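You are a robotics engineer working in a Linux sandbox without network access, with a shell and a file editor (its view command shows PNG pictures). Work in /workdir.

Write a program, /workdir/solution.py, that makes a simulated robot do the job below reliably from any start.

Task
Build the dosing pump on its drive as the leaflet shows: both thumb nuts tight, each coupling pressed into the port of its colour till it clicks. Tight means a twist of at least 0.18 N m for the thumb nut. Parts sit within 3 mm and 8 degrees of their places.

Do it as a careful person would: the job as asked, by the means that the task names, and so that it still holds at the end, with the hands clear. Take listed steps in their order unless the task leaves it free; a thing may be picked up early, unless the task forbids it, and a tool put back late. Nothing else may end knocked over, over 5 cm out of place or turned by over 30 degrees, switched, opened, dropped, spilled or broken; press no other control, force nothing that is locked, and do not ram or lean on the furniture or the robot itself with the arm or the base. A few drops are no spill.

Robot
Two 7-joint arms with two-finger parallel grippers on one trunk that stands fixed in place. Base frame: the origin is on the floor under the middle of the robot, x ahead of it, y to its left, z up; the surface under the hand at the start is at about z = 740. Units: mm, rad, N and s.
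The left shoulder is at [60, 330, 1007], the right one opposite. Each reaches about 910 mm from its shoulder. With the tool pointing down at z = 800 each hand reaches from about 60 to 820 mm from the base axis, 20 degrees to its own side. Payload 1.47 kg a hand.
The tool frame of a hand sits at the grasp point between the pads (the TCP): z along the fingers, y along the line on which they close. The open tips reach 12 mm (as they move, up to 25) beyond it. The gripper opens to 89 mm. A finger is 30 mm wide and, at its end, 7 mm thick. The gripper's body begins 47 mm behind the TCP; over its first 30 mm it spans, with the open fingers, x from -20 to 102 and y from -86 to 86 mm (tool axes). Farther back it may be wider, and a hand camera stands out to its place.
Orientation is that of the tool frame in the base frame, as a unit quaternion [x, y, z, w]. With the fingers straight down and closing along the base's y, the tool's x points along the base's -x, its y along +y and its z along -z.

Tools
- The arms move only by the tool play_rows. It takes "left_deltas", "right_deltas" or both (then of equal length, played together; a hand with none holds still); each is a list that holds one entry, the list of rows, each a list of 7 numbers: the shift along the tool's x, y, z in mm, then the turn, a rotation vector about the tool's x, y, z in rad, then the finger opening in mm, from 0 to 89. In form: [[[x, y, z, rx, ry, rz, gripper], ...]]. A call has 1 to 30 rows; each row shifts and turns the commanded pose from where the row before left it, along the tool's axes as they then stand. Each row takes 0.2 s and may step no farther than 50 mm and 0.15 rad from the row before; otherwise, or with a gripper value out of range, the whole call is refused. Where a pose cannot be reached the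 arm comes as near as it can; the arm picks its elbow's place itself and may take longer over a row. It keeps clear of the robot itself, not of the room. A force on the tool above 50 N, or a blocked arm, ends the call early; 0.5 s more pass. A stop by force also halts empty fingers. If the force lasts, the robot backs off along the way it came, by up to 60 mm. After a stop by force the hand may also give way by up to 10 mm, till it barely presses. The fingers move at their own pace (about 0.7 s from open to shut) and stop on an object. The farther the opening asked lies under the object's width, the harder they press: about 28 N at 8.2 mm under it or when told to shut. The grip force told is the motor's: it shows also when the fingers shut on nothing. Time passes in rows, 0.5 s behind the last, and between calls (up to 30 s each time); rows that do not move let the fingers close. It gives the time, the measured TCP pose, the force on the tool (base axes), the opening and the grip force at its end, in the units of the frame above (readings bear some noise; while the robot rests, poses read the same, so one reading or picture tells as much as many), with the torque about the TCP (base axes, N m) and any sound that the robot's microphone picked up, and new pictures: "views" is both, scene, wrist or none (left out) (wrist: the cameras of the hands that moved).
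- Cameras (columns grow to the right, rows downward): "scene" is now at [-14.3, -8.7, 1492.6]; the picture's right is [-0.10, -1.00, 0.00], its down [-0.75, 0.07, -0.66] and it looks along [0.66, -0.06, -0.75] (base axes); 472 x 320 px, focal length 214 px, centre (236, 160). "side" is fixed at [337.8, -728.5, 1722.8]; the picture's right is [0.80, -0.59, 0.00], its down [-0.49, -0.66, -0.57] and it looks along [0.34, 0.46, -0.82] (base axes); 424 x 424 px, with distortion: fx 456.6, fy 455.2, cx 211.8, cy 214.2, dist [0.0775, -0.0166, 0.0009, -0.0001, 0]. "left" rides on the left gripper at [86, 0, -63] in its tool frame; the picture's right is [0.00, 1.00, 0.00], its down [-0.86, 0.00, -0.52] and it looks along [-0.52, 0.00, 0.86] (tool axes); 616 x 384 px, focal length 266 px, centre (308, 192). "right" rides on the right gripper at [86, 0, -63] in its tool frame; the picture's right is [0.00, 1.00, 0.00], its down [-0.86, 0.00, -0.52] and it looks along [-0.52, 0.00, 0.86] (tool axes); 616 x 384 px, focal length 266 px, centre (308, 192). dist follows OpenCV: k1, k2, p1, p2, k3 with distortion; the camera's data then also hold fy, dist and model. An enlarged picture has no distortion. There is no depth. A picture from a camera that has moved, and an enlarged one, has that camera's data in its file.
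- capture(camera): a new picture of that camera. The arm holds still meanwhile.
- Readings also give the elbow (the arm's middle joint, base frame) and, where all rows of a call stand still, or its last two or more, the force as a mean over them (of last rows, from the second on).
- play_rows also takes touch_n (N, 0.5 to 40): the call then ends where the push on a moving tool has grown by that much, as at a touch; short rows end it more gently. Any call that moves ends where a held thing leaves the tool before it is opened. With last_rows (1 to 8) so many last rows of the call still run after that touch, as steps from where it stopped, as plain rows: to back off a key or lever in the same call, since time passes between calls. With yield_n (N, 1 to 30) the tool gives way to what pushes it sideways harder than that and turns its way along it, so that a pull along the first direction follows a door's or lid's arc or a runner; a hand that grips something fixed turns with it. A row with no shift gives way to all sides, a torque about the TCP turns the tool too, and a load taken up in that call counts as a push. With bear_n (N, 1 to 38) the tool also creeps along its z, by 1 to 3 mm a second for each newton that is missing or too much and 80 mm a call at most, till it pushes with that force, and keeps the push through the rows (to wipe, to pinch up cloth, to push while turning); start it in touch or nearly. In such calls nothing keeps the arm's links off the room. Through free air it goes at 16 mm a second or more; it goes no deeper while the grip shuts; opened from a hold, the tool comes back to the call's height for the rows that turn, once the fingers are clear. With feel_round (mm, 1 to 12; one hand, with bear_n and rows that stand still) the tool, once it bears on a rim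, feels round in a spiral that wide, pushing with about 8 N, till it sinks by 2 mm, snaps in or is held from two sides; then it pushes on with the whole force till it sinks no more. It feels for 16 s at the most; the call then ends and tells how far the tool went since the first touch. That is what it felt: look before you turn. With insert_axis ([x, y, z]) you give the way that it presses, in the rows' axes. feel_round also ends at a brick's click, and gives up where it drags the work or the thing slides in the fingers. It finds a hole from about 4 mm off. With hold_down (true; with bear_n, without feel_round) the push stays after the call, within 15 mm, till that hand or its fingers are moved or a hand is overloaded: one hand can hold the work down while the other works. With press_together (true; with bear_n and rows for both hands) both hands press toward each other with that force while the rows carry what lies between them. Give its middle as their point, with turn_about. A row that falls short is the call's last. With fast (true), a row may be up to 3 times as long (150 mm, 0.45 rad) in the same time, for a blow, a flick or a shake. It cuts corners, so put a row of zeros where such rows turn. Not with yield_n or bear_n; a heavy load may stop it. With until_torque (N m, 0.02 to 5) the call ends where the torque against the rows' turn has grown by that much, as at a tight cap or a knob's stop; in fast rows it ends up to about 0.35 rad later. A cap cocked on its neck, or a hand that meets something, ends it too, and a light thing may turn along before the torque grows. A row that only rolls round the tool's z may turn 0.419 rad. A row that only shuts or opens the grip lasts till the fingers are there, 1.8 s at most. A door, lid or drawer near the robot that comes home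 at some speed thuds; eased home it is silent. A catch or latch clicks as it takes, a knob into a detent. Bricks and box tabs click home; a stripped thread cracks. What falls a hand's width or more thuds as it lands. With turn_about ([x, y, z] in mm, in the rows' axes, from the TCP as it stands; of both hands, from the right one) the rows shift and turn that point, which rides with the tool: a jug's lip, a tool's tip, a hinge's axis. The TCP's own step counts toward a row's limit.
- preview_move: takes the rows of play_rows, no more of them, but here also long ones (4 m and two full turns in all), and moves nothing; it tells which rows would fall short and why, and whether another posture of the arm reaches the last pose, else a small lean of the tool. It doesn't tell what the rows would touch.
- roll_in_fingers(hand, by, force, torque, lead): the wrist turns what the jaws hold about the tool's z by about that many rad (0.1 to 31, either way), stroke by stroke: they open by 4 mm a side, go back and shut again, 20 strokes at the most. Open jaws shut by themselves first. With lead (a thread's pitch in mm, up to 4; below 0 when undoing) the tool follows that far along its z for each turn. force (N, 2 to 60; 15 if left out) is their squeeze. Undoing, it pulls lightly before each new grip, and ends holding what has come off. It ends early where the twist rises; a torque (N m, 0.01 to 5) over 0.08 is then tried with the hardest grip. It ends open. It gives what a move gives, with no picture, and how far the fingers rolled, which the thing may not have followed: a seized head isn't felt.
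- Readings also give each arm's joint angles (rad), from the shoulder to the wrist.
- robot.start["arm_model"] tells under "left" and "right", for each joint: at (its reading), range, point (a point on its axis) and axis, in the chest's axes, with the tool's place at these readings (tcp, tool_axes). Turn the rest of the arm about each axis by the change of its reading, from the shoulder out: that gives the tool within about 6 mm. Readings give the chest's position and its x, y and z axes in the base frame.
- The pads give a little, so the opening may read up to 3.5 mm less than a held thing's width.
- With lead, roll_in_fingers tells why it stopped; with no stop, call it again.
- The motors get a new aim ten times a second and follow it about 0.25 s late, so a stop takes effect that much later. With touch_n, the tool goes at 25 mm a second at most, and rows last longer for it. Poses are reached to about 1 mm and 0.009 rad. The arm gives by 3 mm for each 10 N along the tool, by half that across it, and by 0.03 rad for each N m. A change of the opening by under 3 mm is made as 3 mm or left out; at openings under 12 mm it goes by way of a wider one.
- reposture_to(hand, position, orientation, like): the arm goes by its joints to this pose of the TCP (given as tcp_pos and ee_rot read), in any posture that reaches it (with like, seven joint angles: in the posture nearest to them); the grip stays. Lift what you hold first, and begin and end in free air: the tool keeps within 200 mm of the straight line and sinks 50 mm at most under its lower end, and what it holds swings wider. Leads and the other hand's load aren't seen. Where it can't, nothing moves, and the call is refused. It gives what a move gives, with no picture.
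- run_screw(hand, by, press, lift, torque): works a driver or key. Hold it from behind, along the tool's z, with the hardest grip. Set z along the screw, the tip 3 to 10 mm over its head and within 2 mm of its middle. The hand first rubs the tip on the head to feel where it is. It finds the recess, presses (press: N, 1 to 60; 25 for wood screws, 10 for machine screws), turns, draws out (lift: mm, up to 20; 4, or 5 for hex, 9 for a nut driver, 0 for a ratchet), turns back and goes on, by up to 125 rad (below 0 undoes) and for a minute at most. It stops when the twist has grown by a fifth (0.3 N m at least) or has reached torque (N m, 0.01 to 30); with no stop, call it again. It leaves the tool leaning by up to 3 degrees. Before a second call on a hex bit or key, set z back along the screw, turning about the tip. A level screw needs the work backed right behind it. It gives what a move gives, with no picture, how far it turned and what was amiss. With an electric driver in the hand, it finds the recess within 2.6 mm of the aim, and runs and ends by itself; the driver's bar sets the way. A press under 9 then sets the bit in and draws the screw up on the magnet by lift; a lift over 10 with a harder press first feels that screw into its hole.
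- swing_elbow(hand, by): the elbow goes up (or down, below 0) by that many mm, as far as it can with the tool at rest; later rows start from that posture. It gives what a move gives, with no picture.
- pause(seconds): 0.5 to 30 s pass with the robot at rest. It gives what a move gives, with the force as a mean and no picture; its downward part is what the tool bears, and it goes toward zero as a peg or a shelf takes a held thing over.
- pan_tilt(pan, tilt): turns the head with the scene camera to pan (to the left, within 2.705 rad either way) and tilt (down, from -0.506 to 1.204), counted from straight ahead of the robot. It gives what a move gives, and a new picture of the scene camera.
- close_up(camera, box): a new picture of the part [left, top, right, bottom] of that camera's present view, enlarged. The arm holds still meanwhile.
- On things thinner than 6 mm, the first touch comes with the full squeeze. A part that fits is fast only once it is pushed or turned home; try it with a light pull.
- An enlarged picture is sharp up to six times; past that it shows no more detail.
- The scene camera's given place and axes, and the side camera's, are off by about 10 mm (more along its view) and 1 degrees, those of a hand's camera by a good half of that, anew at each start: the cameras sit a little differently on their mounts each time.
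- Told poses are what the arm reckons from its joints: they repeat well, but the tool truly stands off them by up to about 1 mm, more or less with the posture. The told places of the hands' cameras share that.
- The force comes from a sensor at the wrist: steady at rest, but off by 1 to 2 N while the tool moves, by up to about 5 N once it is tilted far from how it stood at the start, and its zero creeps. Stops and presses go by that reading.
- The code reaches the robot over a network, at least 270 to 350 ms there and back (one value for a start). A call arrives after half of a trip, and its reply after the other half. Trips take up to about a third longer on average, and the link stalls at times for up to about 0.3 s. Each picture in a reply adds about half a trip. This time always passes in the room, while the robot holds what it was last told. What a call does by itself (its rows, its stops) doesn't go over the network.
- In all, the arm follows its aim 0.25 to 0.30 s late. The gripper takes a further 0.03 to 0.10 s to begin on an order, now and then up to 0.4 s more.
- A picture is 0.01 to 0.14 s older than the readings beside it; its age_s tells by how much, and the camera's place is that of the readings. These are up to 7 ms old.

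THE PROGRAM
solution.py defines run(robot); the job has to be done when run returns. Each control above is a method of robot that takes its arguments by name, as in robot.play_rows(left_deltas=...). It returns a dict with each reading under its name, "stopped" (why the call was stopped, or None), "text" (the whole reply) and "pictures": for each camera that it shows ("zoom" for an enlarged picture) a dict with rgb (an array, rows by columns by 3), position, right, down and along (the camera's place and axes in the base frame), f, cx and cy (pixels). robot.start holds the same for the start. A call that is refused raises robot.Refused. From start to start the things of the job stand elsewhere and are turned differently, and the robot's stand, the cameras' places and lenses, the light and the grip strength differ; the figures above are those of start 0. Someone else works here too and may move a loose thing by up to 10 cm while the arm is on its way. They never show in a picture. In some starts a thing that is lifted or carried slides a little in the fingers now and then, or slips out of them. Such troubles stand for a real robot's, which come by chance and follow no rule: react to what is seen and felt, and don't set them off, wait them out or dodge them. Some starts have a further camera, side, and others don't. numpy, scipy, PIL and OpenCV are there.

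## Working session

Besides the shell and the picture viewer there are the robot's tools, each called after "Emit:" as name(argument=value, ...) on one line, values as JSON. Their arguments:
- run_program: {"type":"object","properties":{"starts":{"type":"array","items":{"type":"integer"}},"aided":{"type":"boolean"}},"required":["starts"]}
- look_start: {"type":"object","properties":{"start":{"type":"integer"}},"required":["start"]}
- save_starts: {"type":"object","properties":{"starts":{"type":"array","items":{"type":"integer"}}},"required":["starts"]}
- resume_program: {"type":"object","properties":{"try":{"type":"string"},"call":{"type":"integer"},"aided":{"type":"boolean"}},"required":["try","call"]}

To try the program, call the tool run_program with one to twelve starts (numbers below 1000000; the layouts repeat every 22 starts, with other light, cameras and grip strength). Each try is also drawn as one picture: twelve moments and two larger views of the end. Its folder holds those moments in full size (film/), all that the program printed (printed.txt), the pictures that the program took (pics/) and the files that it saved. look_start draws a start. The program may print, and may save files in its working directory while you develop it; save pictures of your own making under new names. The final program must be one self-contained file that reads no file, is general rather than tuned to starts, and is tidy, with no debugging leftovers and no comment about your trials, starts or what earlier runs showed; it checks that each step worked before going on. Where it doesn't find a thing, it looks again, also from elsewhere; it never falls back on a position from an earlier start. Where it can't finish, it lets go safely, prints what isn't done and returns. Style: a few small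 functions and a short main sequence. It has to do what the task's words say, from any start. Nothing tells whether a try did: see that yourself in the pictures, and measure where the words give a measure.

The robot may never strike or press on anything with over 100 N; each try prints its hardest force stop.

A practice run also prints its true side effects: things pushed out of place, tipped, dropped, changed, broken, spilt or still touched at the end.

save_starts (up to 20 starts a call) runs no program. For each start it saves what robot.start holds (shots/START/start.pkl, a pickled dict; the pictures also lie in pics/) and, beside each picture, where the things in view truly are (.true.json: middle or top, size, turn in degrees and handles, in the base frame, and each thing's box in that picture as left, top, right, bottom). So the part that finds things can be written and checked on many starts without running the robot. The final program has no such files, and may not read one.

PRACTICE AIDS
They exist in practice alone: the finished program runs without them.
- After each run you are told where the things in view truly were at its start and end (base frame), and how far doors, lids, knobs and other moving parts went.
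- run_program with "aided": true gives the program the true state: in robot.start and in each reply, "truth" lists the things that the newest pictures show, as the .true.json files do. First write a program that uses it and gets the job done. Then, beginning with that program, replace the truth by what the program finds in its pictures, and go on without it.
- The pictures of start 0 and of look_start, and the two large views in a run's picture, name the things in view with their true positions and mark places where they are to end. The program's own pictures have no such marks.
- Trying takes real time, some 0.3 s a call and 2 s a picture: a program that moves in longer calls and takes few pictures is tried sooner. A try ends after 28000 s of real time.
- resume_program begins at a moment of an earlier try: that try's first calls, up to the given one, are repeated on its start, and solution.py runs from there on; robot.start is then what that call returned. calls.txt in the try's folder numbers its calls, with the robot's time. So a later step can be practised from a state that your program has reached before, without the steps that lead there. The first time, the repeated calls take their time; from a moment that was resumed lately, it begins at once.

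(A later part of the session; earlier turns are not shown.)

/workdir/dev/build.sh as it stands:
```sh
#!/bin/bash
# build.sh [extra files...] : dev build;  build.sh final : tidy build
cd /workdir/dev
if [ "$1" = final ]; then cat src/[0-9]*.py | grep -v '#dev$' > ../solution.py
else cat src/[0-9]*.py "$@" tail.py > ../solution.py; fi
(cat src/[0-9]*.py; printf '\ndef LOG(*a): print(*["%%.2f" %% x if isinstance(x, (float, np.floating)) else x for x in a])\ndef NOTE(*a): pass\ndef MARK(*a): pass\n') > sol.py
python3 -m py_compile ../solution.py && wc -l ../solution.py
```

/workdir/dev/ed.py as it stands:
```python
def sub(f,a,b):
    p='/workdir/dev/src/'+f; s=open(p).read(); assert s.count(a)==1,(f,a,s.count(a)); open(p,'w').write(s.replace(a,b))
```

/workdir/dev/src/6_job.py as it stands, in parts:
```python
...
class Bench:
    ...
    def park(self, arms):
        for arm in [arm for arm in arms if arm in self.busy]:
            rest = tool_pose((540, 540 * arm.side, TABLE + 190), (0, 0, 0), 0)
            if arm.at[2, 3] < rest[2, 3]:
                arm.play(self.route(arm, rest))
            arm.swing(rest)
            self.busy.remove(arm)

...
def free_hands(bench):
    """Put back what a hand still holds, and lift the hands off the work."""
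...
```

```bash
cd /workdir && sed -n 1001,1461p solution.py
```

```text
        for kind in filter(self.missing, KINDS):
            if kind == "drive":
                self.things += [replace(drive, on="table") for drive in find(kind, views, [])[:1]]
            elif self.missing("drive"):
                return
            elif kind == "leaflet":
                self.things.append(replace(find_leaflet(views, self.first("drive")), on="table"))
            else:
                self.things += find(kind, views, self.things)[:self.missing(kind)]

    def survey(self, *wanted):
        """Look over the table, and again from other places while a wanted thing is missing."""
        for shift in ((0, 0), (-90, 110), (-40, -110)):
            views = [self.look_down(arm, *np.add(place, shift)) for arm in self.arms for place in LOOKOUTS[arm.name]]
            self.identify(views)
            for kind in filter(self.missing, wanted) if self.things else ():
                self.things += find(kind, views, self.things, on_things=True)[:self.missing(kind)]
            if not any(map(self.missing, wanted)):
                break
        self.park(self.arms)


# ---------------------------------------------------------------- fetching a part

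# Places on the half-built pump, high enough for a level hand, where a fallen part can be given a quarter turn.
TIPPING_SPOTS = {"roller": [(-58, 32, DECK), (-25, 64, DECK), (-25, -64, DECK)],
                 "nut": [(-25, 32, DECK + 32), (-25, -32, DECK + 32), (34, 0, DECK + 32)]}


def clearings(bench, thing):
    """Poses in which a thing can be laid aside: on the bare table, or on the pump if it has to be tipped."""
    drive, room = bench.first("drive").pose, int(norm(np.ptp(thing.shape.box, axis=0)) / 2) + 25
    spots = [(x, drive[1, 3] / 2 + y, TABLE) for x in (480, 440, 400) for y in (0, -70, 70, -140, 140, -210, 210)]
    rest = resting(thing.kind)[int(thing.upside_down)]
    if thing.pose[2, 2] < rest[2, 2] - 0.5:
        spots, room = apply(drive, TIPPING_SPOTS[thing.kind]), 12
    top, = relief(bench.others(thing), TABLE, [room])
    spots = [spot for spot in np.array(spots) if top[cells(spot)] < spot[2] + 2][:3]
    rest = pose(-apply(rest, thing.shape.middle) * (1, 1, 0)) @ rest
    return [yawed(a * DEG, spot) @ rest for spot in spots for a in range(0, 360, 30)]


def relays(bench, thing, goals, maps):
    """Plans to lay a thing somewhere else, or another way up, from where it is easier to build in."""
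    stops = clearings(bench, thing)
    if not stops:
        return []
    onward = [plan.cost + 3 for plan in plans(bench.arms, Thing(thing.kind, stops[0]), stops, goals, 0, maps)]
    return plans(bench.arms, thing, [thing.pose], stops, onward, maps)


def plan_for(bench, thing, seat):
    """How to carry a thing to its seat, or else to a place from where that is easier; and whether it is direct."""
    maps, goals = relief(bench.others(thing), TABLE, MARGINS), seat.goals(bench, seat.stop)
    direct, = plans(bench.arms, thing, [thing.pose], goals, 0, maps)
    plan = cheapest([direct, *(relays(bench, thing, goals, maps) if direct.cost > 8 else ())])
    return plan, plan is direct


def measure_load(bench, arm, views=None):
    """Fit the held part between the pads, where it can shift along them and tilt about the line they close on."""
    load, others = arm.load, bench.things
    views = views or [arm.look(apply(load.pose, load.shape.box), 25)]
    frame = arm.at @ pose((0, 0, 12), (0, np.arctan2(arm.held[0, 2], arm.held[2, 2]), 0))
    spread = (2, 0.7, 2, 0.02, 0.06, 1e-3 if load.round else 0.06)

    def refit(start, reaches=FINE):
        motion, found = fit([(view, load.moved(start)) for view in views], frame, spread, reaches, others)
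        return found - norm(apply(motion @ start, load.middle) - load.middle) / 150, motion @ start

    slides = product(range(-10, 11, 2), range(-16, 11, 2), range(-20, 21, 4))
    starts = [best_motion([(view, load) for view in views],
                          [frame @ pose((x, 0, z), (0, a * DEG, 0)) @ inv(frame) for x, z, a in slides], 1.5, others)]
    starts += [pose((0, 0, -sunk)) for sunk in np.arange(0, 14, 2.5)]
    if load.kind == "rotor":
        starts += [load.pose @ yawed(a * DEG) @ inv(load.pose) for a in (-18, -9, 9, 18)]
    tries = [refit(np.eye(4)), *(refit(start, (3, 2, 1.5, *FINE)) for start in starts)]
    sight, likely = unit(load.middle - views[0].eye), best(tries)[1]
    tries += [refit(pose(sight * d) @ likely) for d in (-4, 0, 4)]
    found, motion = best(tries)
    arm.hold(load, motion @ load.pose)
    return found


def approach(bench, thing, plan, stuck):
    """Look at a thing from just above, unless it is known to be stuck on its seat; False where it lies otherwise."""
    arm, tool = plan.arm, plan.start @ plan.grip
    arm.opening = plan.width + PICK_GAP * (3 if stuck and thing.kind in PORTS else 1)
    arm.failed.append(tool)
    bench.travel(arm, raised(tool, 45))
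    seen = thing if stuck else find_near(thing, arm, bench.others(thing))
    arm.failed.pop()
    change = inv(thing.pose) @ seen.pose
    plan.start = thing.pose = seen.pose
    return norm(change[:3, 3]) < 8 and norm(turn_of(change)) < 15 * DEG


def take(bench, thing, plan):
    arm, tool = plan.arm, plan.start @ plan.grip
    arm.failed.append(tool)
    if not arm.move(tool, 4, touch_n=3) and arm.at[2, 3] > tool[2, 3] + 3:
        raise Trouble(f"the hand met something on its way down to the {thing.kind}")
    arm.grip(max(plan.width - 9, 0))
    if not -4 < arm.width - plan.width < 2:
        raise Trouble(f"the {thing.kind} is not in the fingers")
    arm.failed.pop()
    off_centre = (inv(arm.at) @ tool)[1, 3]
    arm.hold(thing, pose(-off_centre * arm.at[:3, 1]) @ plan.start)
    arm.origin = thing.pose
    bench.things.remove(thing)
    arm.move(raised(arm.aim, 35), 10)
    measure_load(bench, arm)


def lower(arm, depth, force):
    """Go down under guard; how much of the way is left."""
    goal = raised(arm.aim, -depth)
    arm.move(goal, 1.5, touch_n=force)
    return arm.at[2, 3] - goal[2, 3]


def let_go(arm):
    """Open the fingers and lift them clear, going on where they brush something."""
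    arm.load, arm.aim, clear = None, arm.at, raised(arm.at, 45)
    arm.grip(min(arm.width + RELEASE_GAP + 1, OPEN))
    for force in (4, 6, 10, 20):
        if arm.move(clear, 4, touch_n=force):
            break


def lay_down(bench, arm, goal):
    bench.travel(arm, raised(goal, 12) @ inv(arm.held))
    lower(arm, 15, 2)
    gap = -overlaps(goal[None], arm.load.shape.points, relief(bench.things, TABLE, [0])).item()
    arm.load.pose = raised(goal, -max(gap, 0))
    bench.things.append(arm.load)
    let_go(arm)


def nudge(bench, thing):
    """Push a thing that lies too close to others for the fingers into the open."""
    ways = list(nudges(bench.arms, thing, bench.others(thing)))
    if not ways:
        raise Trouble(f"no hand gets at the {thing.kind}")
    _, arm, tool, shift = best(ways)
    arm.grip(0)
    bench.travel(arm, raised(tool, 45))
    if lower(arm, 45, 3) > 3:
        arm.failed.append(tool)
        raise Trouble(f"the hand met something on its way down beside the {thing.kind}")
    if not arm.move(pose(shift) @ tool, 3, touch_n=5):
        arm.failed.append(tool)
    thing.pose = pose((arm.at - tool)[:3, 3] - 8 * unit(shift)) @ thing.pose
    arm.move(pose(-5 * unit(shift)) @ arm.at, 3)
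    arm.move(raised(arm.aim, 70), 10)
    arm.grip(OPEN)
    thing.pose = find_near(thing, arm, bench.others(thing)).pose


def fetch(bench, seat):
    """Get a part for the seat into a hand, in a grip that suits the seat; the plan that was followed."""
    for attempt in range(8):
        stuck = [thing for thing in bench.loose(seat.kind) if seat.bears(bench, thing)]
        options = [(thing, *plan_for(bench, thing, seat)) for thing in stuck or bench.loose(seat.kind)]
        if not options:
            raise Trouble(f"cannot find the {seat.kind}")
        thing, plan, direct = min(options, key=lambda option: option[1].cost)
        if not plan.arm or plan.cost > 25 and not attempt and not stuck:
            nudge(bench, thing)
            continue
        if approach(bench, thing, plan, stuck):
            take(bench, thing, plan)
            if direct:
                return plan
            lay_down(bench, plan.arm, plan.goal)
    raise Trouble(f"got no good grip on the {seat.kind}")


# ---------------------------------------------------------------- building a part in

@dataclass
class Seat:
    """Where a part goes on another thing.

    Above that place it begins to slide on at the height entry, comes to rest at stop until it is
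    fastened, and counts as on below limit.
    """
    kind: str
    base: str
    at: tuple
    entry: float
    stop: float = 0
    limit: float = 3
    fasten: object = None
    part: Thing = None

    def goals(self, bench, height=0):
        alike = KINDS[self.kind][2] if self.kind not in PORTS else 0
        return [raised(bench.first(self.base).pose, height) @ yawed(a * DEG, self.at)
                for a in range(0, 360, alike or 15)]

    def height(self, bench, part):
        return part.pose[2, 3] - self.goals(bench)[0][2, 3]

    def bears(self, bench, thing):
        """Whether a thing is this seat's part and stands on it, well or badly."""
        return thing.kind == self.kind and not thing.lying and norm((thing.pose - self.goals(bench)[0])[:2, 3]) < 6


def measure_seat(bench, seat, views):
    """Fit all that is built so far, then the part that carries the seat, which has some play."""
    place = apply(bench.first(seat.base).pose, seat.at)
    others = bench.things + [arm.load for arm in bench.arms if arm.load]
    stages = [("drive", place, (2, 2, 0.3, 0.01, 0.01, 0.02), (3, 2, 1.5, *FINE))]
    if seat.base in ("rotor", "cassette"):
        play = 1 if seat.base == "cassette" else 0.3
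        stages += [(seat.base, bench.first(seat.base).middle, (play, play, 0.1, 1e-3, 1e-3, 0.1), (2, 1.5, *FINE))]
    for kind, about, spread, reaches in stages:
        group = bench.group(kind)
        motion, _ = fit([(view, thing) for view in views for thing in group], pose(about), spread, reaches, others)
        for thing in group:
            thing.pose = levelled(motion, about) @ thing.pose
        for view in views:
            view.pose = levelled(motion, about) @ inv(motion) @ view.pose
            view.eye = view.pose[:3, 3]


def align(bench, arm, seat, turn):
    """Bring the held part just over its seat, by pictures that show both; a level hand sees the seat too flat."""
    load = arm.load

    def over(gap):
        return seat.goals(bench, seat.entry + gap)[turn] @ inv(arm.held)

    bench.travel(arm, over(8))
    for _ in range(3):
        both = [apply(raised(load.pose, -h), load.shape.box) for h in (0, seat.entry + 8)]
        views = [arm.look(np.vstack(both), 30), arm.look()]
        if measure_load(bench, arm, views) < MADE_OUT:
            raise Trouble(f"cannot make out how the {seat.kind} sits in the fingers")
        if upright(arm.at):
            measure_seat(bench, seat, views)
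        change = inv(arm.at) @ over(8)
        if norm(change[:3, 3]) < 4 and norm(turn_of(change)) < 4 * DEG:
            break
        arm.move(over(8), 5, touch_n=3)
    arm.move(over(2.5), 3, touch_n=3)


def slide_on(bench, arm, seat):
    """Lower the held part, pushing where it binds and feeling round where it bears on a rim; whether it went on."""
    part = arm.load

    def height():
        return seat.height(bench, part)

    def push():
        on_flat_rim = seat.kind == "nut" and height() > seat.entry - 3.5
        if height() > seat.stop + 2.5 and not on_flat_rim:
            arm.push(**(dict(force=12, yield_n=1) if part.round else dict(force=8)))

    lower(arm, height() - seat.stop + 3, 4)
    if height() > seat.stop + 2.5:
        push()
        if height() >= seat.limit:
            arm.push(12, rows=3, feel_round=3 if seat.kind == "nut" else 4)
            push()
        sunk = height() < seat.limit
        arm.relax()
        if not sunk or part.round and (measure_load(bench, arm) < MADE_OUT or part.pose[2, 2] < np.cos(15 * DEG)):
            return False
    return height() < seat.limit + 2.5 and seat.bears(bench, part)


def sighted(bench, seat, views):
    """The part that the views show on the seat, if any."""
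    tries = []
    for start in (Thing(seat.kind, seat.goals(bench, h)[0]) for h in np.arange(0, seat.entry + 3, 3)):
        spread = (0.5, 0.5, 2, 0.02, 0.02, 1e-3 if start.round else 0.03)
        motion, found = fit([(view, start) for view in views], start.pose, spread, (1.5, *FINE), bench.things)
        tries.append((found, start.moved(motion)))
    found, part = best(tries)
    return part if found * shows(views[1], part, bench.things) > 0.15 else None


def touch(bench, seat):
    """Bring the shut fingertips down on the coupling in a port; that arm."""
    arm = bench.hover_over(apply(seat.goals(bench)[0], (0, 0, BARB)), 0, 22, seat.part)
    lower(arm, 28, 3)
    return arm


def touched_height(bench, seat, arm):
    return arm.at[2, 3] - tip_depth(0) - seat.goals(bench, BARB)[0][2, 3]


def felt(bench, seat):
    """The coupling that the fingertips meet in the port, if any."""
    arm = touch(bench, seat)
    height, met = touched_height(bench, seat, arm), arm.stopped
    arm.move(raised(arm.at, 25 - height), 5)
    return Thing(seat.kind, seat.goals(bench, height)[0]) if met else None


def inspect(bench, seat, arm=None):
    """Find out from above whether a part is on the seat; how high it stands there, or infinity if there is none."""
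    if not arm or not upright(arm.at):
        middle = apply(seat.goals(bench, seat.entry)[0], SHAPES[seat.kind].middle)
        arm = bench.hover_over(middle + (0, 0, 25), OPEN, 20)
    bench.things, seat.part = [thing for thing in bench.things if not seat.bears(bench, thing)], None
    part = Thing(seat.kind, seat.goals(bench)[0])
    span = [apply(raised(part.pose, h), part.shape.box) for h in (0, seat.entry)]
    views = [arm.look(np.vstack(span), 50), arm.look()]
    bench.things.append(part)
    measure_seat(bench, seat, views)
    bench.things.remove(part)
    part = felt(bench, seat) if seat.kind in PORTS else sighted(bench, seat, views)
    if not part:
        return np.inf
    height = seat.height(bench, part)
    if height < seat.limit:
        kept = height if seat.fasten and height > 2.5 else 0
        part = seat.part = Thing(seat.kind, seat.goals(bench, kept)[0], seat.base)
    bench.things.append(part)
    return height


def square_rotor(bench, arm):
    """The rotor has play on its shaft and may have been turned; turn it back by the held plate."""
    rotor = bench.first("rotor").pose
    turn = turn_of(inv(rotor) @ bench.first("drive").pose)[2]
    if abs(turn) > 3 * DEG:
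        motion = rotor @ yawed(turn) @ inv(rotor)
        arm.move(motion @ arm.aim, 1, touch_n=5)
        for thing in bench.group("rotor"):
            thing.pose = motion @ thing.pose


def place(bench, seat):
    plan = fetch(bench, seat)
    arm, part = plan.arm, plan.arm.load
    turn = np.argmin([norm(turn_of(inv(goal) @ plan.goal)) for goal in seat.goals(bench)])
    for _ in range(3):
        align(bench, arm, seat, turn)
        if slide_on(bench, arm, seat):
            break
        arm.move(raised(arm.at, seat.entry + 8 - seat.height(bench, part)), 3)
    else:
        arm.failed.append(arm.origin @ plan.grip)
        raise Trouble(f"the {seat.kind} does not go on")
    if seat.kind == "plate":
        square_rotor(bench, arm)
    bench.things.append(part)
    let_go(arm)
    if inspect(bench, seat, arm) >= seat.limit:
        raise Trouble(f"the {seat.kind} does not sit in its place")


def tighten(bench, seat):
    """Run the nut down its stud till the twist is well over what counts as tight."""
    arm = bench.hover_over(apply(seat.part.pose, (0, 0, 5.5)), 36, 25, seat.part)
    if lower(arm, 25, 3) > 2:
        raise Trouble("the fingers do not get round the nut")
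    for _ in range(5):
        arm.note(arm.robot.roll_in_fingers(hand=arm.name, by=31, lead=1, torque=0.26))
        if arm.stopped:
            break
    tight = "torque asked for" in (arm.stopped or "")
    arm.opening = max(arm.width, 36)
    arm.move(raised(arm.at, 30), 4, touch_n=4)
    if inspect(bench, seat, arm) > 2.5 or not tight:
        raise Trouble("the nut is not tight")


def press(bench, seat):
    """Press the coupling home with the shut fingertips, harder and harder till it clicks."""
    arm = touch(bench, seat)
    if not arm.stopped:
        raise Trouble(f"the fingertips do not meet the {seat.kind}")
    for force in (12, 19, 26, 32, 38, 38):
        arm.push(force, yield_n=1)
        clicked, height = "snap" in arm.text or "click" in arm.text, touched_height(bench, seat, arm)
        if clicked or height > seat.limit:
            break
    arm.relax()
    arm.move(raised(arm.at, 35), 5)
    if abs(height) > (4 if clicked else 2):
        raise Trouble(f"the {seat.kind} has not clicked home")


# ---------------------------------------------------------------- the job

def free_hands(bench):
    """Put back what a hand still holds, and lift the hands off the work."""
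    for arm in [arm for arm in bench.arms if arm in bench.busy]:
        with suppress(Trouble):
            if arm.load:
                lay_down(bench, arm, arm.origin)
        with suppress(Trouble):
            if arm.load:
                lower(arm, arm.at[2, 3] - TABLE, 2)
        let_go(arm)
        arm.move(raised(arm.aim, 50), 10)


def recover(bench, seat):
    """Free the hands and find out anew where things are."""
    free_hands(bench)
    if inspect(bench, seat) < np.inf:
        return
    if bench.missing(seat.kind):
        arm = bench.hover_over(apply(bench.first("drive").pose, (-20, 0, 130)), OPEN, 20)
        view = arm.look()
        fallen = find(seat.kind, [view], bench.things, on_things=True)[:1]
        bench.things += fallen
        if fallen:
            return
    bench.survey(seat.kind)


def build(bench, seat):
    """Do one step of the leaflet, with a fresh look and a new try after each trouble."""
    for attempt in range(TRIES):
        try:
            if attempt:
                recover(bench, seat)
            if not seat.part:
                place(bench, seat)
            if seat.fasten:
                seat.fasten(bench, seat)
                seat.part.pose = seat.goals(bench)[0]
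            return
        except (Trouble, bench.arms[0].robot.Refused) as trouble:
            print(f"{seat.kind}, try {attempt + 1}: {trouble}")
    raise Trouble(f"gave up on the {seat.kind}")


def leaflet():
    return [Seat("rotor", "drive", (0, 0, DECK), 18),
            *(Seat("roller", "rotor", (*pin, 4), 22, limit=6) for pin in PINS),
            Seat("plate", "rotor", (0, 0, 21), 5),
            Seat("housing", "drive", (0, 0, DECK), 47.5),
            Seat("cassette", "drive", (0, 0, DECK), 27),
            Seat("cover", "drive", (0, 0, DECK + 27), 20.5),
            *(Seat("nut", "drive", (*stud, DECK + 32), 15.5, 6, 9, tighten) for stud in STUDS),
            *(Seat(kind, "cassette", (*port, 24), 14, 3, 9, press) for kind, port in PORTS.items())]


def run(robot):
    bench, steps = Bench(robot), leaflet()
    try:
        bench.survey(*KINDS)
        if bench.missing("drive"):
            raise Trouble("cannot find the drive")
        while steps:
            build(bench, steps[0])
            steps.pop(0)
    except (Trouble, robot.Refused) as trouble:
        print(f"Stopped: {trouble}. Not done: {', '.join(seat.kind for seat in steps)}.")
        free_hands(bench)
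    bench.park(bench.arms)
```

```bash
cd /workdir/dev && PYTHONPATH=. python3 - <<'E'
from ed import sub
sub('6_job.py','''        free_hands(bench)
    bench.park(bench.arms)''','''        with suppress(Trouble, robot.Refused):
            free_hands(bench)
    with suppress(robot.Refused):
        bench.park(bench.arms)''')
E
cd /workdir && dev/build.sh final && tail -20 solution.py && grep -nE 'LOG|NOTE|MARK|SKIP|truth|open\(' solution.py
```

```text
1463 ../solution.py
            Seat("cover", "drive", (0, 0, DECK + 27), 20.5),
            *(Seat("nut", "drive", (*stud, DECK + 32), 15.5, 6, 9, tighten) for stud in STUDS),
            *(Seat(kind, "cassette", (*port, 24), 14, 3, 9, press) for kind, port in PORTS.items())]


def run(robot):
    bench, steps = Bench(robot), leaflet()
    try:
        bench.survey(*KINDS)
        if bench.missing("drive"):
            raise Trouble("cannot find the drive")
        while steps:
            build(bench, steps[0])
            steps.pop(0)
    except (Trouble, robot.Refused) as trouble:
        print(f"Stopped: {trouble}. Not done: {', '.join(seat.kind for seat in steps)}.")
        with suppress(Trouble, robot.Refused):
            free_hands(bench)
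    with suppress(robot.Refused):
        bench.park(bench.arms)
```

Emit:
run_program(starts=[52])

```text
start 52: the program ran to its end; ended at 1134 s after 364 calls; force stops 0; side effects: none; picture: runs/055_start52/film.png
truly, at the start (base frame, mm): pump rotor middle [661.0, -54.0, 753.0], turned 6.0 degrees; pump roller middle [449.0, -190.0, 748.0], turned 138.0 degrees; pump roller middle [564.0, -77.0, 748.0], turned 3.0 degrees; pump roller middle [695.0, -240.0, 748.0], turned 6.0 degrees; pump roller middle [750.0, -144.0, 748.0], turned -49.0 degrees; rotor plate middle [611.0, 318.0, 750.0], turned -162.0 degrees; pump housing middle [496.0, -345.0, 753.0], turned -10.0 degrees; tube cassette middle [726.0, -622.0, 752.0], turned 158.0 degrees; pump cover middle [666.0, -442.0, 750.0], turned -77.0 degrees; thumb nut middle [646.0, 188.0, 749.0], turned -128.0 degrees; thumb nut middle [555.0, -9.0, 749.0], turned 136.0 degrees; inlet coupling middle [495.0, 194.0, 748.0], turned -104.0 degrees; outlet coupling middle [555.0, 201.0, 748.0], turned 48.0 degrees; coupling holder middle [720.0, 70.0, 751.0], turned -90.0 degrees
truly, at the end (base frame, mm): pump rotor middle [610.0, -210.0, 808.0], turned 2.0 degrees; pump roller middle [593.0, -194.0, 807.0], turned 102.0 degrees; pump roller middle [626.0, -193.0, 807.0], turned -11.0 degrees; pump roller middle [626.0, -226.0, 807.0], turned -56.0 degrees; pump roller middle [594.0, -227.0, 807.0], turned -121.0 degrees; rotor plate middle [610.0, -210.0, 826.0], turned 92.0 degrees; pump housing middle [616.0, -210.0, 808.0], turned -90.0 degrees; tube cassette middle [597.0, -210.0, 807.0], turned -90.0 degrees; pump cover middle [616.0, -209.0, 832.0], turned -90.0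 degrees; thumb nut middle [610.0, -268.0, 835.0], turned -130.0 degrees; thumb nut middle [610.0, -152.0, 835.0], turned 125.0 degrees; inlet coupling middle [553.0, -179.0, 828.0], turned 153.0 degrees; outlet coupling middle [553.0, -239.0, 828.0], turned 28.0 degrees; leaflet middle [900.0, -281.0, 873.0], turned -93.0 degrees
outlet coupling, try 1: the outlet coupling slipped out of the fingers
```

View /workdir/runs/055_start52/film.png

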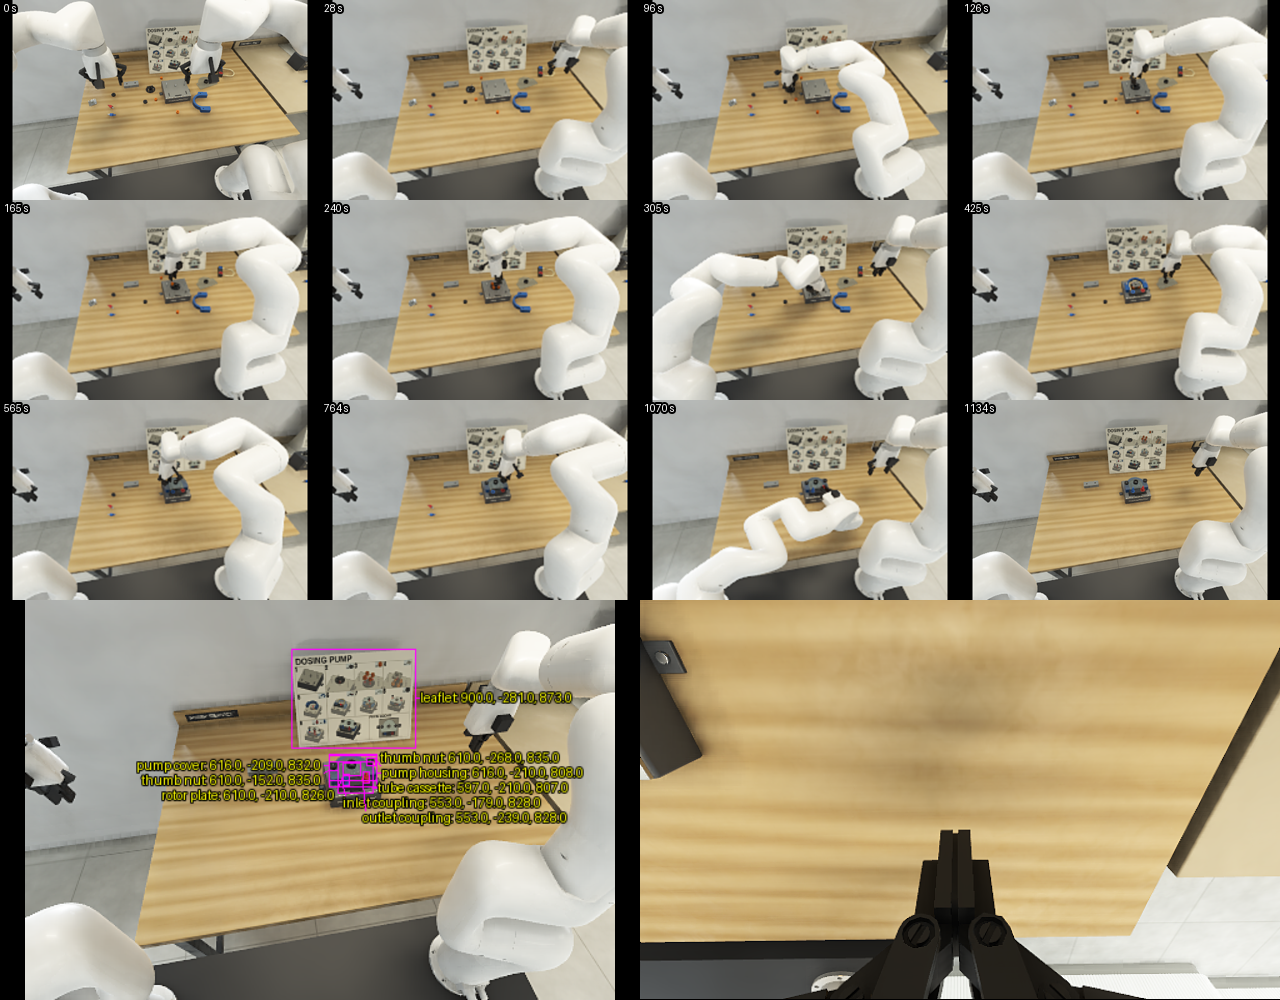

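```bash
cd /workdir && ls runs/055_start52; grep -nE 'roll_in|snap|click|thud|crack' runs/055_start52/calls.txt | cut -c1-400; tail -5 runs/055_start52/calls.txt | cut -c1-300
```

```text
calls.txt
film
film.png
pics
printed.txt
solution.py
214:214 565.1 s roll_in_fingers
215:215 625.6 s roll_in_fingers
216:216 650.1 s roll_in_fingers
239:239 764.1 s roll_in_fingers
240:240 823.3 s roll_in_fingers
241:241 848.0 s roll_in_fingers
360 1124.3 s play_rows
361 1125.4 s reposture_to
362 1128.0 s play_rows
363 1132.8 s play_rows
364 1134.0 s reposture_to
```

Emit:
run_program(starts=[53,54,55,56,57,58,59,60,61,62,63])

```text
start 53: the program ran to its end; ended at 1090 s after 347 calls; force stops 0; side effects: none; picture: runs/056_start53/film.png
truly, at the start (base frame, mm): pump rotor middle [704.0, 54.0, 753.0], turned 146.0 degrees; pump roller middle [600.0, -90.0, 748.0], turned 111.0 degrees; pump roller middle [761.0, 328.0, 748.0], turned 147.0 degrees; pump roller middle [517.0, 126.0, 748.0], turned -179.0 degrees; pump roller middle [520.0, -11.0, 748.0], turned 108.0 degrees; rotor plate middle [684.0, 207.0, 750.0], turned 37.0 degrees; pump housing middle [603.0, -302.0, 753.0], turned -179.0 degrees; tube cassette middle [604.0, -450.0, 752.0], turned 126.0 degrees; pump cover middle [761.0, -342.0, 750.0], turned -99.0 degrees; thumb nut middle [522.0, -64.0, 749.0], turned -46.0 degrees; thumb nut middle [815.0, -38.0, 749.0], turned -26.0 degrees; inlet coupling middle [572.0, 133.0, 748.0], turned -170.0 degrees; outlet coupling middle [632.0, 7.0, 748.0], turned 128.0 degrees
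truly, at the end (base frame, mm): pump rotor middle [710.0, -110.0, 808.0], turned 178.0 degrees; pump roller middle [694.0, -126.0, 807.0], turned 158.0 degrees; pump roller middle [725.0, -126.0, 807.0], turned 147.0 degrees; pump roller middle [727.0, -95.0, 807.0], turned -166.0 degrees; pump roller middle [694.0, -93.0, 807.0], turned 58.0 degrees; rotor plate middle [710.0, -110.0, 826.0], turned 88.0 degrees; pump housing middle [716.0, -110.0, 808.0], turned -90.0 degrees; tube cassette middle [697.0, -109.0, 807.0], turned -90.0 degrees; pump cover middle [716.0, -109.0, 832.0], turned -90.0 degrees; thumb nut middle [710.0, -52.0, 835.0], turned -95.0 degrees; thumb nut middle [710.0, -168.0, 835.0], turned -54.0 degrees; inlet coupling middle [653.0, -79.0, 828.0], turned -149.0 degrees; outlet coupling middle [653.0, -139.0, 828.0], turned -165.0 degrees

start 54: the program ran to its end; ended at 1151 s after 362 calls; force stops 1, the hardest at 50 N; side effects: none; picture: runs/056_start54/film.png
truly, at the start (base frame, mm): pump rotor middle [769.0, 301.0, 753.0], turned -67.0 degrees; pump roller middle [563.0, 102.0, 748.0], turned 53.0 degrees; pump roller middle [446.0, -20.0, 748.0], turned 156.0 degrees; pump roller middle [477.0, 83.0, 748.0], turned -85.0 degrees; pump roller middle [510.0, -117.0, 748.0], turned -160.0 degrees; rotor plate middle [578.0, 392.0, 750.0], turned -17.0 degrees; pump housing middle [397.0, -221.0, 753.0], turned -5.0 degrees; tube cassette middle [609.0, -526.0, 752.0], turned -7.0 degrees; pump cover middle [682.0, -348.0, 750.0], turned -87.0 degrees; thumb nut middle [645.0, 192.0, 749.0], turned -80.0 degrees; thumb nut middle [585.0, 205.0, 749.0], turned -151.0 degrees; inlet coupling middle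 [736.0, -86.0, 748.0], turned -5.0 degrees; outlet coupling middle [676.0, 338.0, 748.0], turned 113.0 degrees; coupling holder middle [720.0, 170.0, 751.0], turned -90.0 degrees
truly, at the end (base frame, mm): pump rotor middle [610.0, -110.0, 808.0], turned -89.0 degrees; pump roller middle [595.0, -127.0, 807.0], turned 137.0 degrees; pump roller middle [594.0, -95.0, 807.0], turned 80.0 degrees; pump roller middle [627.0, -94.0, 807.0], turned -99.0 degrees; pump roller middle [627.0, -126.0, 807.0], turned -25.0 degrees; rotor plate middle [610.0, -110.0, 826.0], turned 0.0 degrees; pump housing middle [615.0, -110.0, 808.0], turned -90.0 degrees; tube cassette middle [596.0, -111.0, 807.0], turned -90.0 degrees; pump cover middle [616.0, -109.0, 832.0], turned -90.0 degrees; thumb nut middle [610.0, -168.0, 835.0], turned -156.0 degrees; thumb nut middle [610.0, -52.0, 835.0], turned -159.0 degrees; inlet coupling middle [552.0, -80.0, 828.0], turned -161.0 degrees; outlet coupling middle [552.0, -141.0, 828.0], turned -164.0 degrees; coupling holder middle [720.0, 170.0, 751.0], turned -90.0 degrees

start 55: the program ran to its end; ended at 1141 s after 361 calls; force stops 0; side effects: none; picture: runs/056_start55/film.png
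truly, at the start (base frame, mm): pump rotor middle [791.0, 291.0, 753.0], turned -2.0 degrees; pump roller middle [526.0, 7.0, 748.0], turned -145.0 degrees; pump roller middle [539.0, 207.0, 748.0], turned -51.0 degrees; pump roller middle [653.0, 357.0, 748.0], turned 8.0 degrees; pump roller middle [586.0, 19.0, 748.0], turned -35.0 degrees; rotor plate middle [720.0, -55.0, 750.0], turned 14.0 degrees; pump housing middle [434.0, -218.0, 753.0], turned -82.0 degrees; tube cassette middle [569.0, -444.0, 752.0], turned 92.0 degrees; pump cover middle [647.0, -274.0, 750.0], turned -148.0 degrees; thumb nut middle [616.0, 92.0, 749.0], turned 175.0 degrees; thumb nut middle [676.0, 63.0, 749.0], turned 150.0 degrees; inlet coupling middle [720.0, 76.0, 748.0], turned -136.0 degrees; outlet coupling middle [542.0, 155.0, 748.0], turned 180.0 degrees
truly, at the end (base frame, mm): pump rotor middle [610.0, -110.0, 808.0], turned -1.0 degrees; pump roller middle [626.0, -94.0, 807.0], turned 169.0 degrees; pump roller middle [593.0, -126.0, 807.0], turned -56.0 degrees; pump roller middle [625.0, -127.0, 807.0], turned 7.0 degrees; pump roller middle [594.0, -94.0, 807.0], turned -126.0 degrees; rotor plate middle [609.0, -111.0, 826.0], turned 0.0 degrees; pump housing middle [615.0, -110.0, 808.0], turned -90.0 degrees; tube cassette middle [596.0, -110.0, 807.0], turned -91.0 degrees; pump cover middle [615.0, -111.0, 832.0], turned -90.0 degrees; thumb nut middle [610.0, -52.0, 835.0], turned 176.0 degrees; thumb nut middle [610.0, -168.0, 835.0], turned 153.0 degrees; inlet coupling middle [553.0, -79.0, 828.0], turned -148.0 degrees; outlet coupling middle [552.0, -139.0, 828.0], turned 150.0 degrees; coupling holder middle [720.0, 170.0, 751.0], turned -90.0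 degrees

start 56: the program ran to its end; ended at 1122 s after 356 calls; force stops 1, the hardest at 50 N; side effects: none; picture: runs/056_start56/film.png
truly, at the start (base frame, mm): pump rotor middle [389.0, 97.0, 753.0], turned -24.0 degrees; pump roller middle [437.0, -169.0, 748.0], turned 54.0 degrees; pump roller middle [619.0, -27.0, 748.0], turned 91.0 degrees; pump roller middle [702.0, -137.0, 748.0], turned -168.0 degrees; pump roller middle [448.0, -212.0, 748.0], turned 162.0 degrees; rotor plate middle [717.0, -191.0, 750.0], turned -84.0 degrees; pump housing middle [444.0, -390.0, 753.0], turned 49.0 degrees; tube cassette middle [651.0, -643.0, 752.0], turned -135.0 degrees; pump cover middle [721.0, -429.0, 750.0], turned -85.0 degrees; thumb nut middle [725.0, 194.0, 749.0], turned 34.0 degrees; thumb nut middle [751.0, -86.0, 749.0], turned 43.0 degrees; inlet coupling middle [690.0, 265.0, 748.0], turned 148.0 degrees; outlet coupling middle [618.0, 124.0, 748.0], turned 147.0 degrees
truly, at the end (base frame, mm): pump rotor middle [610.0, -210.0, 808.0], turned -1.0 degrees; pump roller middle [593.0, -226.0, 807.0], turned 71.0 degrees; pump roller middle [626.0, -195.0, 807.0], turned 90.0 degrees; pump roller middle [625.0, -226.0, 807.0], turned 136.0 degrees; pump roller middle [594.0, -194.0, 807.0], turned 71.0 degrees; rotor plate middle [610.0, -210.0, 826.0], turned -90.0 degrees; pump housing middle [615.0, -210.0, 808.0], turned -90.0 degrees; tube cassette middle [596.0, -210.0, 807.0], turned -89.0 degrees; pump cover middle [616.0, -210.0, 832.0], turned -90.0 degrees; thumb nut middle [610.0, -268.0, 835.0], turned 49.0 degrees; thumb nut middle [610.0, -152.0, 835.0], turned 20.0 degrees; inlet coupling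 middle [552.0, -181.0, 828.0], turned 161.0 degrees; outlet coupling middle [553.0, -241.0, 828.0], turned -177.0 degrees

start 57: the program ran to its end; ended at 1163 s after 363 calls; force stops 0; side effects: none; picture: runs/056_start57/film.png
truly, at the start (base frame, mm): pump rotor middle [398.0, -88.0, 753.0], turned -9.0 degrees; pump roller middle [509.0, 208.0, 748.0], turned 136.0 degrees; pump roller middle [546.0, -122.0, 748.0], turned 12.0 degrees; pump roller middle [625.0, 6.0, 748.0], turned -104.0 degrees; pump roller middle [780.0, 174.0, 748.0], turned -68.0 degrees; rotor plate middle [709.0, -6.0, 750.0], turned -109.0 degrees; pump housing middle [512.0, -291.0, 753.0], turned -31.0 degrees; tube cassette middle [744.0, -577.0, 752.0], turned -146.0 degrees; pump cover middle [739.0, -340.0, 750.0], turned 118.0 degrees; thumb nut middle [518.0, 118.0, 749.0], turned 103.0 degrees; thumb nut middle [740.0, 270.0, 749.0], turned 156.0 degrees; inlet coupling middle [787.0, 75.0, 748.0], turned 3.0 degrees; outlet coupling middle [651.0, 181.0, 748.0], turned 16.0 degrees
truly, at the end (base frame, mm): pump rotor middle [660.0, -160.0, 808.0], turned 3.0 degrees; pump roller middle [645.0, -176.0, 807.0], turned -100.0 degrees; pump roller middle [643.0, -144.0, 807.0], turned -35.0 degrees; pump roller middle [675.0, -143.0, 807.0], turned -103.0 degrees; pump roller middle [677.0, -175.0, 807.0], turned -63.0 degrees; rotor plate middle [660.0, -160.0, 826.0], turned -87.0 degrees; pump housing middle [666.0, -160.0, 808.0], turned -90.0 degrees; tube cassette middle [647.0, -160.0, 807.0], turned -90.0 degrees; pump cover middle [666.0, -160.0, 832.0], turned -90.0 degrees; thumb nut middle [660.0, -102.0, 835.0], turned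 80.0 degrees; thumb nut middle [660.0, -218.0, 835.0], turned 154.0 degrees; inlet coupling middle [603.0, -131.0, 828.0], turned 180.0 degrees; outlet coupling middle [603.0, -190.0, 828.0], turned -164.0 degrees

start 58: the program ran to its end; ended at 1182 s after 379 calls; force stops 0; side effects: none; picture: runs/056_start58/film.png
truly, at the start (base frame, mm): pump rotor middle [827.0, 289.0, 753.0], turned -117.0 degrees; pump roller middle [462.0, -65.0, 748.0], turned -101.0 degrees; pump roller middle [699.0, 55.0, 748.0], turned 102.0 degrees; pump roller middle [741.0, -151.0, 748.0], turned -148.0 degrees; pump roller middle [643.0, 93.0, 748.0], turned -46.0 degrees; rotor plate middle [636.0, 200.0, 750.0], turned -38.0 degrees; pump housing middle [395.0, -184.0, 753.0], turned 18.0 degrees; tube cassette middle [523.0, -560.0, 752.0], turned 125.0 degrees; pump cover middle [677.0, -372.0, 750.0], turned 133.0 degrees; thumb nut middle [624.0, 48.0, 749.0], turned 29.0 degrees; thumb nut middle [542.0, 38.0, 749.0], turned 67.0 degrees; inlet coupling middle [745.0, 113.0, 748.0], turned -110.0 degrees; outlet coupling middle [534.0, 124.0, 748.0], turned -89.0 degrees; coupling holder middle [714.0, 155.0, 751.0], turned -94.0 degrees
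truly, at the end (base frame, mm): pump rotor middle [610.0, -110.0, 808.0], turned -177.0 degrees; pump roller middle [625.0, -93.0, 807.0], turned -105.0 degrees; pump roller middle [595.0, -127.0, 807.0], turned 0.0 degrees; pump roller middle [627.0, -125.0, 807.0], turned 152.0 degrees; pump roller middle [593.0, -95.0, 807.0], turned -28.0 degrees; rotor plate middle [610.0, -110.0, 826.0], turned -87.0 degrees; pump housing middle [616.0, -110.0, 808.0], turned -90.0 degrees; tube cassette middle [596.0, -110.0, 807.0], turned -90.0 degrees; pump cover middle [616.0, -110.0, 832.0], turned -90.0 degrees; thumb nut middle [610.0, -168.0, 835.0], turned 24.0 degrees; thumb nut middle [610.0, -52.0, 835.0], turned 75.0 degrees; inlet coupling middle [552.0, -80.0, 828.0], turned 154.0 degrees; outlet coupling middle [552.0, -140.0, 828.0], turned 149.0 degrees
housing, try 1: the housing slipped out of the fingers

start 59: the program ran to its end; ended at 1127 s after 345 calls; force stops 1, the hardest at 50 N; side effects: none; picture: runs/056_start59/film.png
truly, at the start (base frame, mm): pump rotor middle [438.0, 160.0, 753.0], turned 32.0 degrees; pump roller middle [769.0, -91.0, 748.0], turned -82.0 degrees; pump roller middle [671.0, 265.0, 748.0], turned 49.0 degrees; pump roller middle [862.0, 178.0, 748.0], turned 45.0 degrees; pump roller middle [677.0, 150.0, 748.0], turned -160.0 degrees; rotor plate middle [644.0, 88.0, 750.0], turned -72.0 degrees; pump housing middle [542.0, -256.0, 753.0], turned 142.0 degrees; tube cassette middle [747.0, -558.0, 752.0], turned -80.0 degrees; pump cover middle [726.0, -365.0, 750.0], turned -85.0 degrees; thumb nut middle [584.0, 85.0, 749.0], turned -107.0 degrees; thumb nut middle [582.0, 150.0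, 749.0], turned -12.0 degrees; inlet coupling middle [734.0, 64.0, 748.0], turned -142.0 degrees; outlet coupling middle [724.0, 235.0, 748.0], turned 108.0 degrees
truly, at the end (base frame, mm): pump rotor middle [660.0, -109.0, 808.0], turned -1.0 degrees; pump roller middle [676.0, -94.0, 807.0], turned -69.0 degrees; pump roller middle [643.0, -126.0, 807.0], turned 110.0 degrees; pump roller middle [675.0, -126.0, 807.0], turned 16.0 degrees; pump roller middle [643.0, -93.0, 807.0], turned -175.0 degrees; rotor plate middle [660.0, -109.0, 826.0], turned -91.0 degrees; pump housing middle [666.0, -110.0, 808.0], turned -90.0 degrees; tube cassette middle [646.0, -110.0, 807.0], turned -90.0 degrees; pump cover middle [665.0, -109.0, 832.0], turned -90.0 degrees; thumb nut middle [660.0, -52.0, 835.0], turned -110.0 degrees; thumb nut middle [660.0, -168.0, 835.0], turned -38.0 degrees; inlet coupling middle [602.0, -81.0, 829.0], turned -150.0 degrees; outlet coupling middle [602.0, -141.0, 828.0], turned -164.0 degrees

start 60: the program ran to its end; ended at 1964 s after 670 calls; force stops 0; side effects: none; picture: runs/056_start60/film.png
truly, at the start (base frame, mm): pump rotor middle [613.0, 119.0, 753.0], turned 152.0 degrees; pump roller middle [634.0, 224.0, 748.0], turned 117.0 degrees; pump roller middle [477.0, 207.0, 748.0], turned 87.0 degrees; pump roller middle [745.0, -85.0, 748.0], turned -87.0 degrees; pump roller middle [640.0, 18.0, 748.0], turned -123.0 degrees; rotor plate middle [823.0, 182.0, 750.0], turned 59.0 degrees; pump housing middle [421.0, -253.0, 753.0], turned 23.0 degrees; tube cassette middle [571.0, -530.0, 752.0], turned 156.0 degrees; pump cover middle [680.0, -287.0, 750.0], turned -161.0 degrees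; thumb nut middle [636.0, 380.0, 749.0], turned -146.0 degrees; thumb nut middle [417.0, 51.0, 749.0], turned -71.0 degrees; inlet coupling middle [712.0, 300.0, 748.0], turned -4.0 degrees; outlet coupling middle [589.0, 371.0, 748.0], turned 99.0 degrees
truly, at the end (base frame, mm): pump rotor middle [610.0, -110.0, 808.0], turned 179.0 degrees; pump roller middle [594.0, -93.0, 807.0], turned 85.0 degrees; pump roller middle [593.0, -126.0, 807.0], turned 12.0 degrees; pump roller middle [626.0, -126.0, 807.0], turned -178.0 degrees; pump roller middle [626.0, -94.0, 807.0], turned -137.0 degrees; rotor plate middle [610.0, -110.0, 826.0], turned -1.0 degrees; pump housing middle [515.0, -187.0, 784.0], turned -52.0 degrees; tube cassette middle [571.0, -530.0, 752.0], turned 156.0 degrees; pump cover middle [680.0, -287.0, 750.0], turned -161.0 degrees; thumb nut middle [636.0, 380.0, 749.0], turned -146.0 degrees; thumb nut middle [417.0, 51.0, 749.0], turned -71.0 degrees; inlet coupling middle [712.0, 300.0, 748.0], turned -4.0 degrees; outlet coupling middle [589.0, 371.0, 748.0], turned 99.0 degrees; coupling holder middle [720.0, 170.0, 751.0], turned -90.0 degrees
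rotor, try 1: the rotor slipped out of the fingers
plate, try 1: the plate slipped out of the fingers
plate, try 2: the plate is not where it was
housing, try 1: the housing slipped out of the fingers
housing, try 2: cannot find the housing
housing, try 3: cannot find the housing
housing, try 4: cannot find the housing
housing, try 5: cannot find the housing
housing, try 6: cannot find the housing
housing, try 7: cannot find the housing
housing, try 8: cannot find the housing
Stopped: gave up on the housing. Not done: housing, cassette, cover, nut, nut, inlet coupling, outlet coupling.

start 61: the program ran to its end; ended at 1352 s after 441 calls; force stops 0; side effects: none; picture: runs/056_start61/film.png
truly, at the start (base frame, mm): pump rotor middle [652.0, 37.0, 753.0], turned -124.0 degrees; pump roller middle [677.0, 275.0, 748.0], turned -153.0 degrees; pump roller middle [775.0, 249.0, 748.0], turned -95.0 degrees; pump roller middle [502.0, -55.0, 748.0], turned 127.0 degrees; rotor plate middle [546.0, 228.0, 750.0], turned -148.0 degrees; pump housing middle [474.0, -321.0, 753.0], turned 3.0 degrees; tube cassette middle [752.0, -488.0, 752.0], turned -178.0 degrees; pump cover middle [720.0, -308.0, 750.0], turned 118.0 degrees; thumb nut middle [579.0, 115.0, 749.0], turned 61.0 degrees; thumb nut middle [610.0, 218.0, 749.0], turned -99.0 degrees; inlet coupling middle [760.0, 48.0, 748.0], turned 43.0 degrees; outlet coupling middle [728.0, 336.0, 748.0], turned 133.0 degrees; coupling holder middle [720.0, 170.0, 751.0], turned -90.0 degrees
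truly, at the end (base frame, mm): pump rotor middle [610.0, -110.0, 808.0], turned -90.0 degrees; pump roller middle [626.0, -94.0, 807.0], turned 175.0 degrees; pump roller middle [593.0, -126.0, 807.0], turned 105.0 degrees; pump roller middle [626.0, -126.0, 807.0], turned -142.0 degrees; pump roller middle [593.0, -93.0, 807.0], turned 96.0 degrees; rotor plate middle [609.0, -110.0, 826.0], turned -90.0 degrees; pump housing middle [616.0, -109.0, 808.0], turned -90.0 degrees; tube cassette middle [596.0, -110.0, 807.0], turned -89.0 degrees; pump cover middle [615.0, -110.0, 832.0], turned -90.0 degrees; thumb nut middle [610.0, -52.0, 835.0], turned 60.0 degrees; thumb nut middle [610.0, -168.0, 835.0], turned 176.0 degrees; inlet coupling middle [552.0, -81.0, 828.0], turned -95.0 degrees; outlet coupling middle [553.0, -141.0, 828.0], turned -147.0 degrees; coupling holder middle [720.0, 170.0, 751.0], turned -90.0 degrees
cassette, try 1: the cassette does not sit in its place
cover, try 1: the cover slipped out of the fingers
inlet coupling, try 1: the inlet coupling slipped out of the fingers

start 62: the program ran to its end; ended at 1163 s after 366 calls; force stops 0; side effects: none; picture: runs/056_start62/film.png
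truly, at the start (base frame, mm): pump rotor middle [716.0, 26.0, 753.0], turned 149.0 degrees; pump roller middle [757.0, 408.0, 748.0], turned 101.0 degrees; pump roller middle [490.0, 192.0, 748.0], turned 24.0 degrees; pump roller middle [771.0, 217.0, 748.0], turned -26.0 degrees; pump roller middle [520.0, 431.0, 748.0], turned 30.0 degrees; rotor plate middle [489.0, 357.0, 750.0], turned -69.0 degrees; pump housing middle [497.0, -196.0, 753.0], turned -109.0 degrees; tube cassette middle [578.0, -405.0, 752.0], turned 20.0 degrees; pump cover middle [724.0, -185.0, 750.0], turned -92.0 degrees; thumb nut middle [462.0, 97.0, 749.0], turned -77.0 degrees; thumb nut middle [569.0, 219.0, 749.0], turned 66.0 degrees; inlet coupling middle [724.0, 112.0, 748.0], turned -114.0 degrees; outlet coupling middle [527.0, 87.0, 748.0], turned -8.0 degrees
truly, at the end (base frame, mm): pump rotor middle [610.0, -10.0, 808.0], turned 88.0 degrees; pump roller middle [594.0, -26.0, 807.0], turned -17.0 degrees; pump roller middle [628.0, 5.0, 807.0], turned -21.0 degrees; pump roller middle [626.0, -27.0, 807.0], turned -44.0 degrees; pump roller middle [595.0, 7.0, 807.0], turned -16.0 degrees; rotor plate middle [610.0, -10.0, 826.0], turned 178.0 degrees; pump housing middle [616.0, -10.0, 808.0], turned -90.0 degrees; tube cassette middle [596.0, -11.0, 807.0], turned -91.0 degrees; pump cover middle [616.0, -10.0, 832.0], turned -90.0 degrees; thumb nut middle [610.0, -68.0, 835.0], turned -117.0 degrees; thumb nut middle [610.0, 48.0, 835.0], turned 31.0 degrees; inlet coupling middle [553.0, 20.0, 828.0], turned -145.0 degrees; outlet coupling middle [552.0, -40.0, 828.0], turned -93.0 degrees; coupling holder middle [720.0, 270.0, 751.0], turned -90.0 degrees

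start 63: the program ran to its end; ended at 1248 s after 401 calls; force stops 0; side effects: none; picture: runs/056_start63/film.png
truly, at the start (base frame, mm): pump rotor middle [437.0, -51.0, 753.0], turned -103.0 degrees; pump roller middle [703.0, -41.0, 748.0], turned 121.0 degrees; pump roller middle [396.0, 246.0, 748.0], turned -11.0 degrees; pump roller middle [544.0, 208.0, 748.0], turned 142.0 degrees; pump roller middle [790.0, -31.0, 748.0], turned 0.0 degrees; rotor plate middle [580.0, 71.0, 750.0], turned 161.0 degrees; pump housing middle [510.0, -298.0, 753.0], turned -157.0 degrees; tube cassette middle [689.0, -539.0, 752.0], turned -66.0 degrees; pump cover middle [696.0, -343.0, 750.0], turned -105.0 degrees; thumb nut middle [836.0, 210.0, 749.0], turned -117.0 degrees; thumb nut middle [736.0, 290.0, 749.0], turned 176.0 degrees; inlet coupling middle [757.0, 214.0, 748.0], turned -72.0 degrees; outlet coupling middle [661.0, 109.0, 748.0], turned 0.0 degrees
truly, at the end (base frame, mm): pump rotor middle [610.0, -110.0, 808.0], turned -91.0 degrees; pump roller middle [594.0, -126.0, 807.0], turned 18.0 degrees; pump roller middle [626.0, -94.0, 807.0], turned -46.0 degrees; pump roller middle [594.0, -94.0, 807.0], turned 129.0 degrees; pump roller middle [626.0, -126.0, 807.0], turned -74.0 degrees; rotor plate middle [610.0, -110.0, 826.0], turned 179.0 degrees; pump housing middle [615.0, -110.0, 808.0], turned -90.0 degrees; tube cassette middle [596.0, -111.0, 807.0], turned -90.0 degrees; pump cover middle [615.0, -110.0, 832.0], turned -90.0 degrees; thumb nut middle [610.0, -168.0, 835.0], turned -144.0 degrees; thumb nut middle [610.0, -52.0, 835.0], turned 136.0 degrees; inlet coupling middle [552.0, -81.0, 828.0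], turned 154.0 degrees; outlet coupling middle [552.0, -141.0, 828.0], turned -169.0 degrees; coupling holder middle [720.0, 170.0, 751.0], turned -90.0 degrees
nut, try 1: the nut slipped out of the fingers
```

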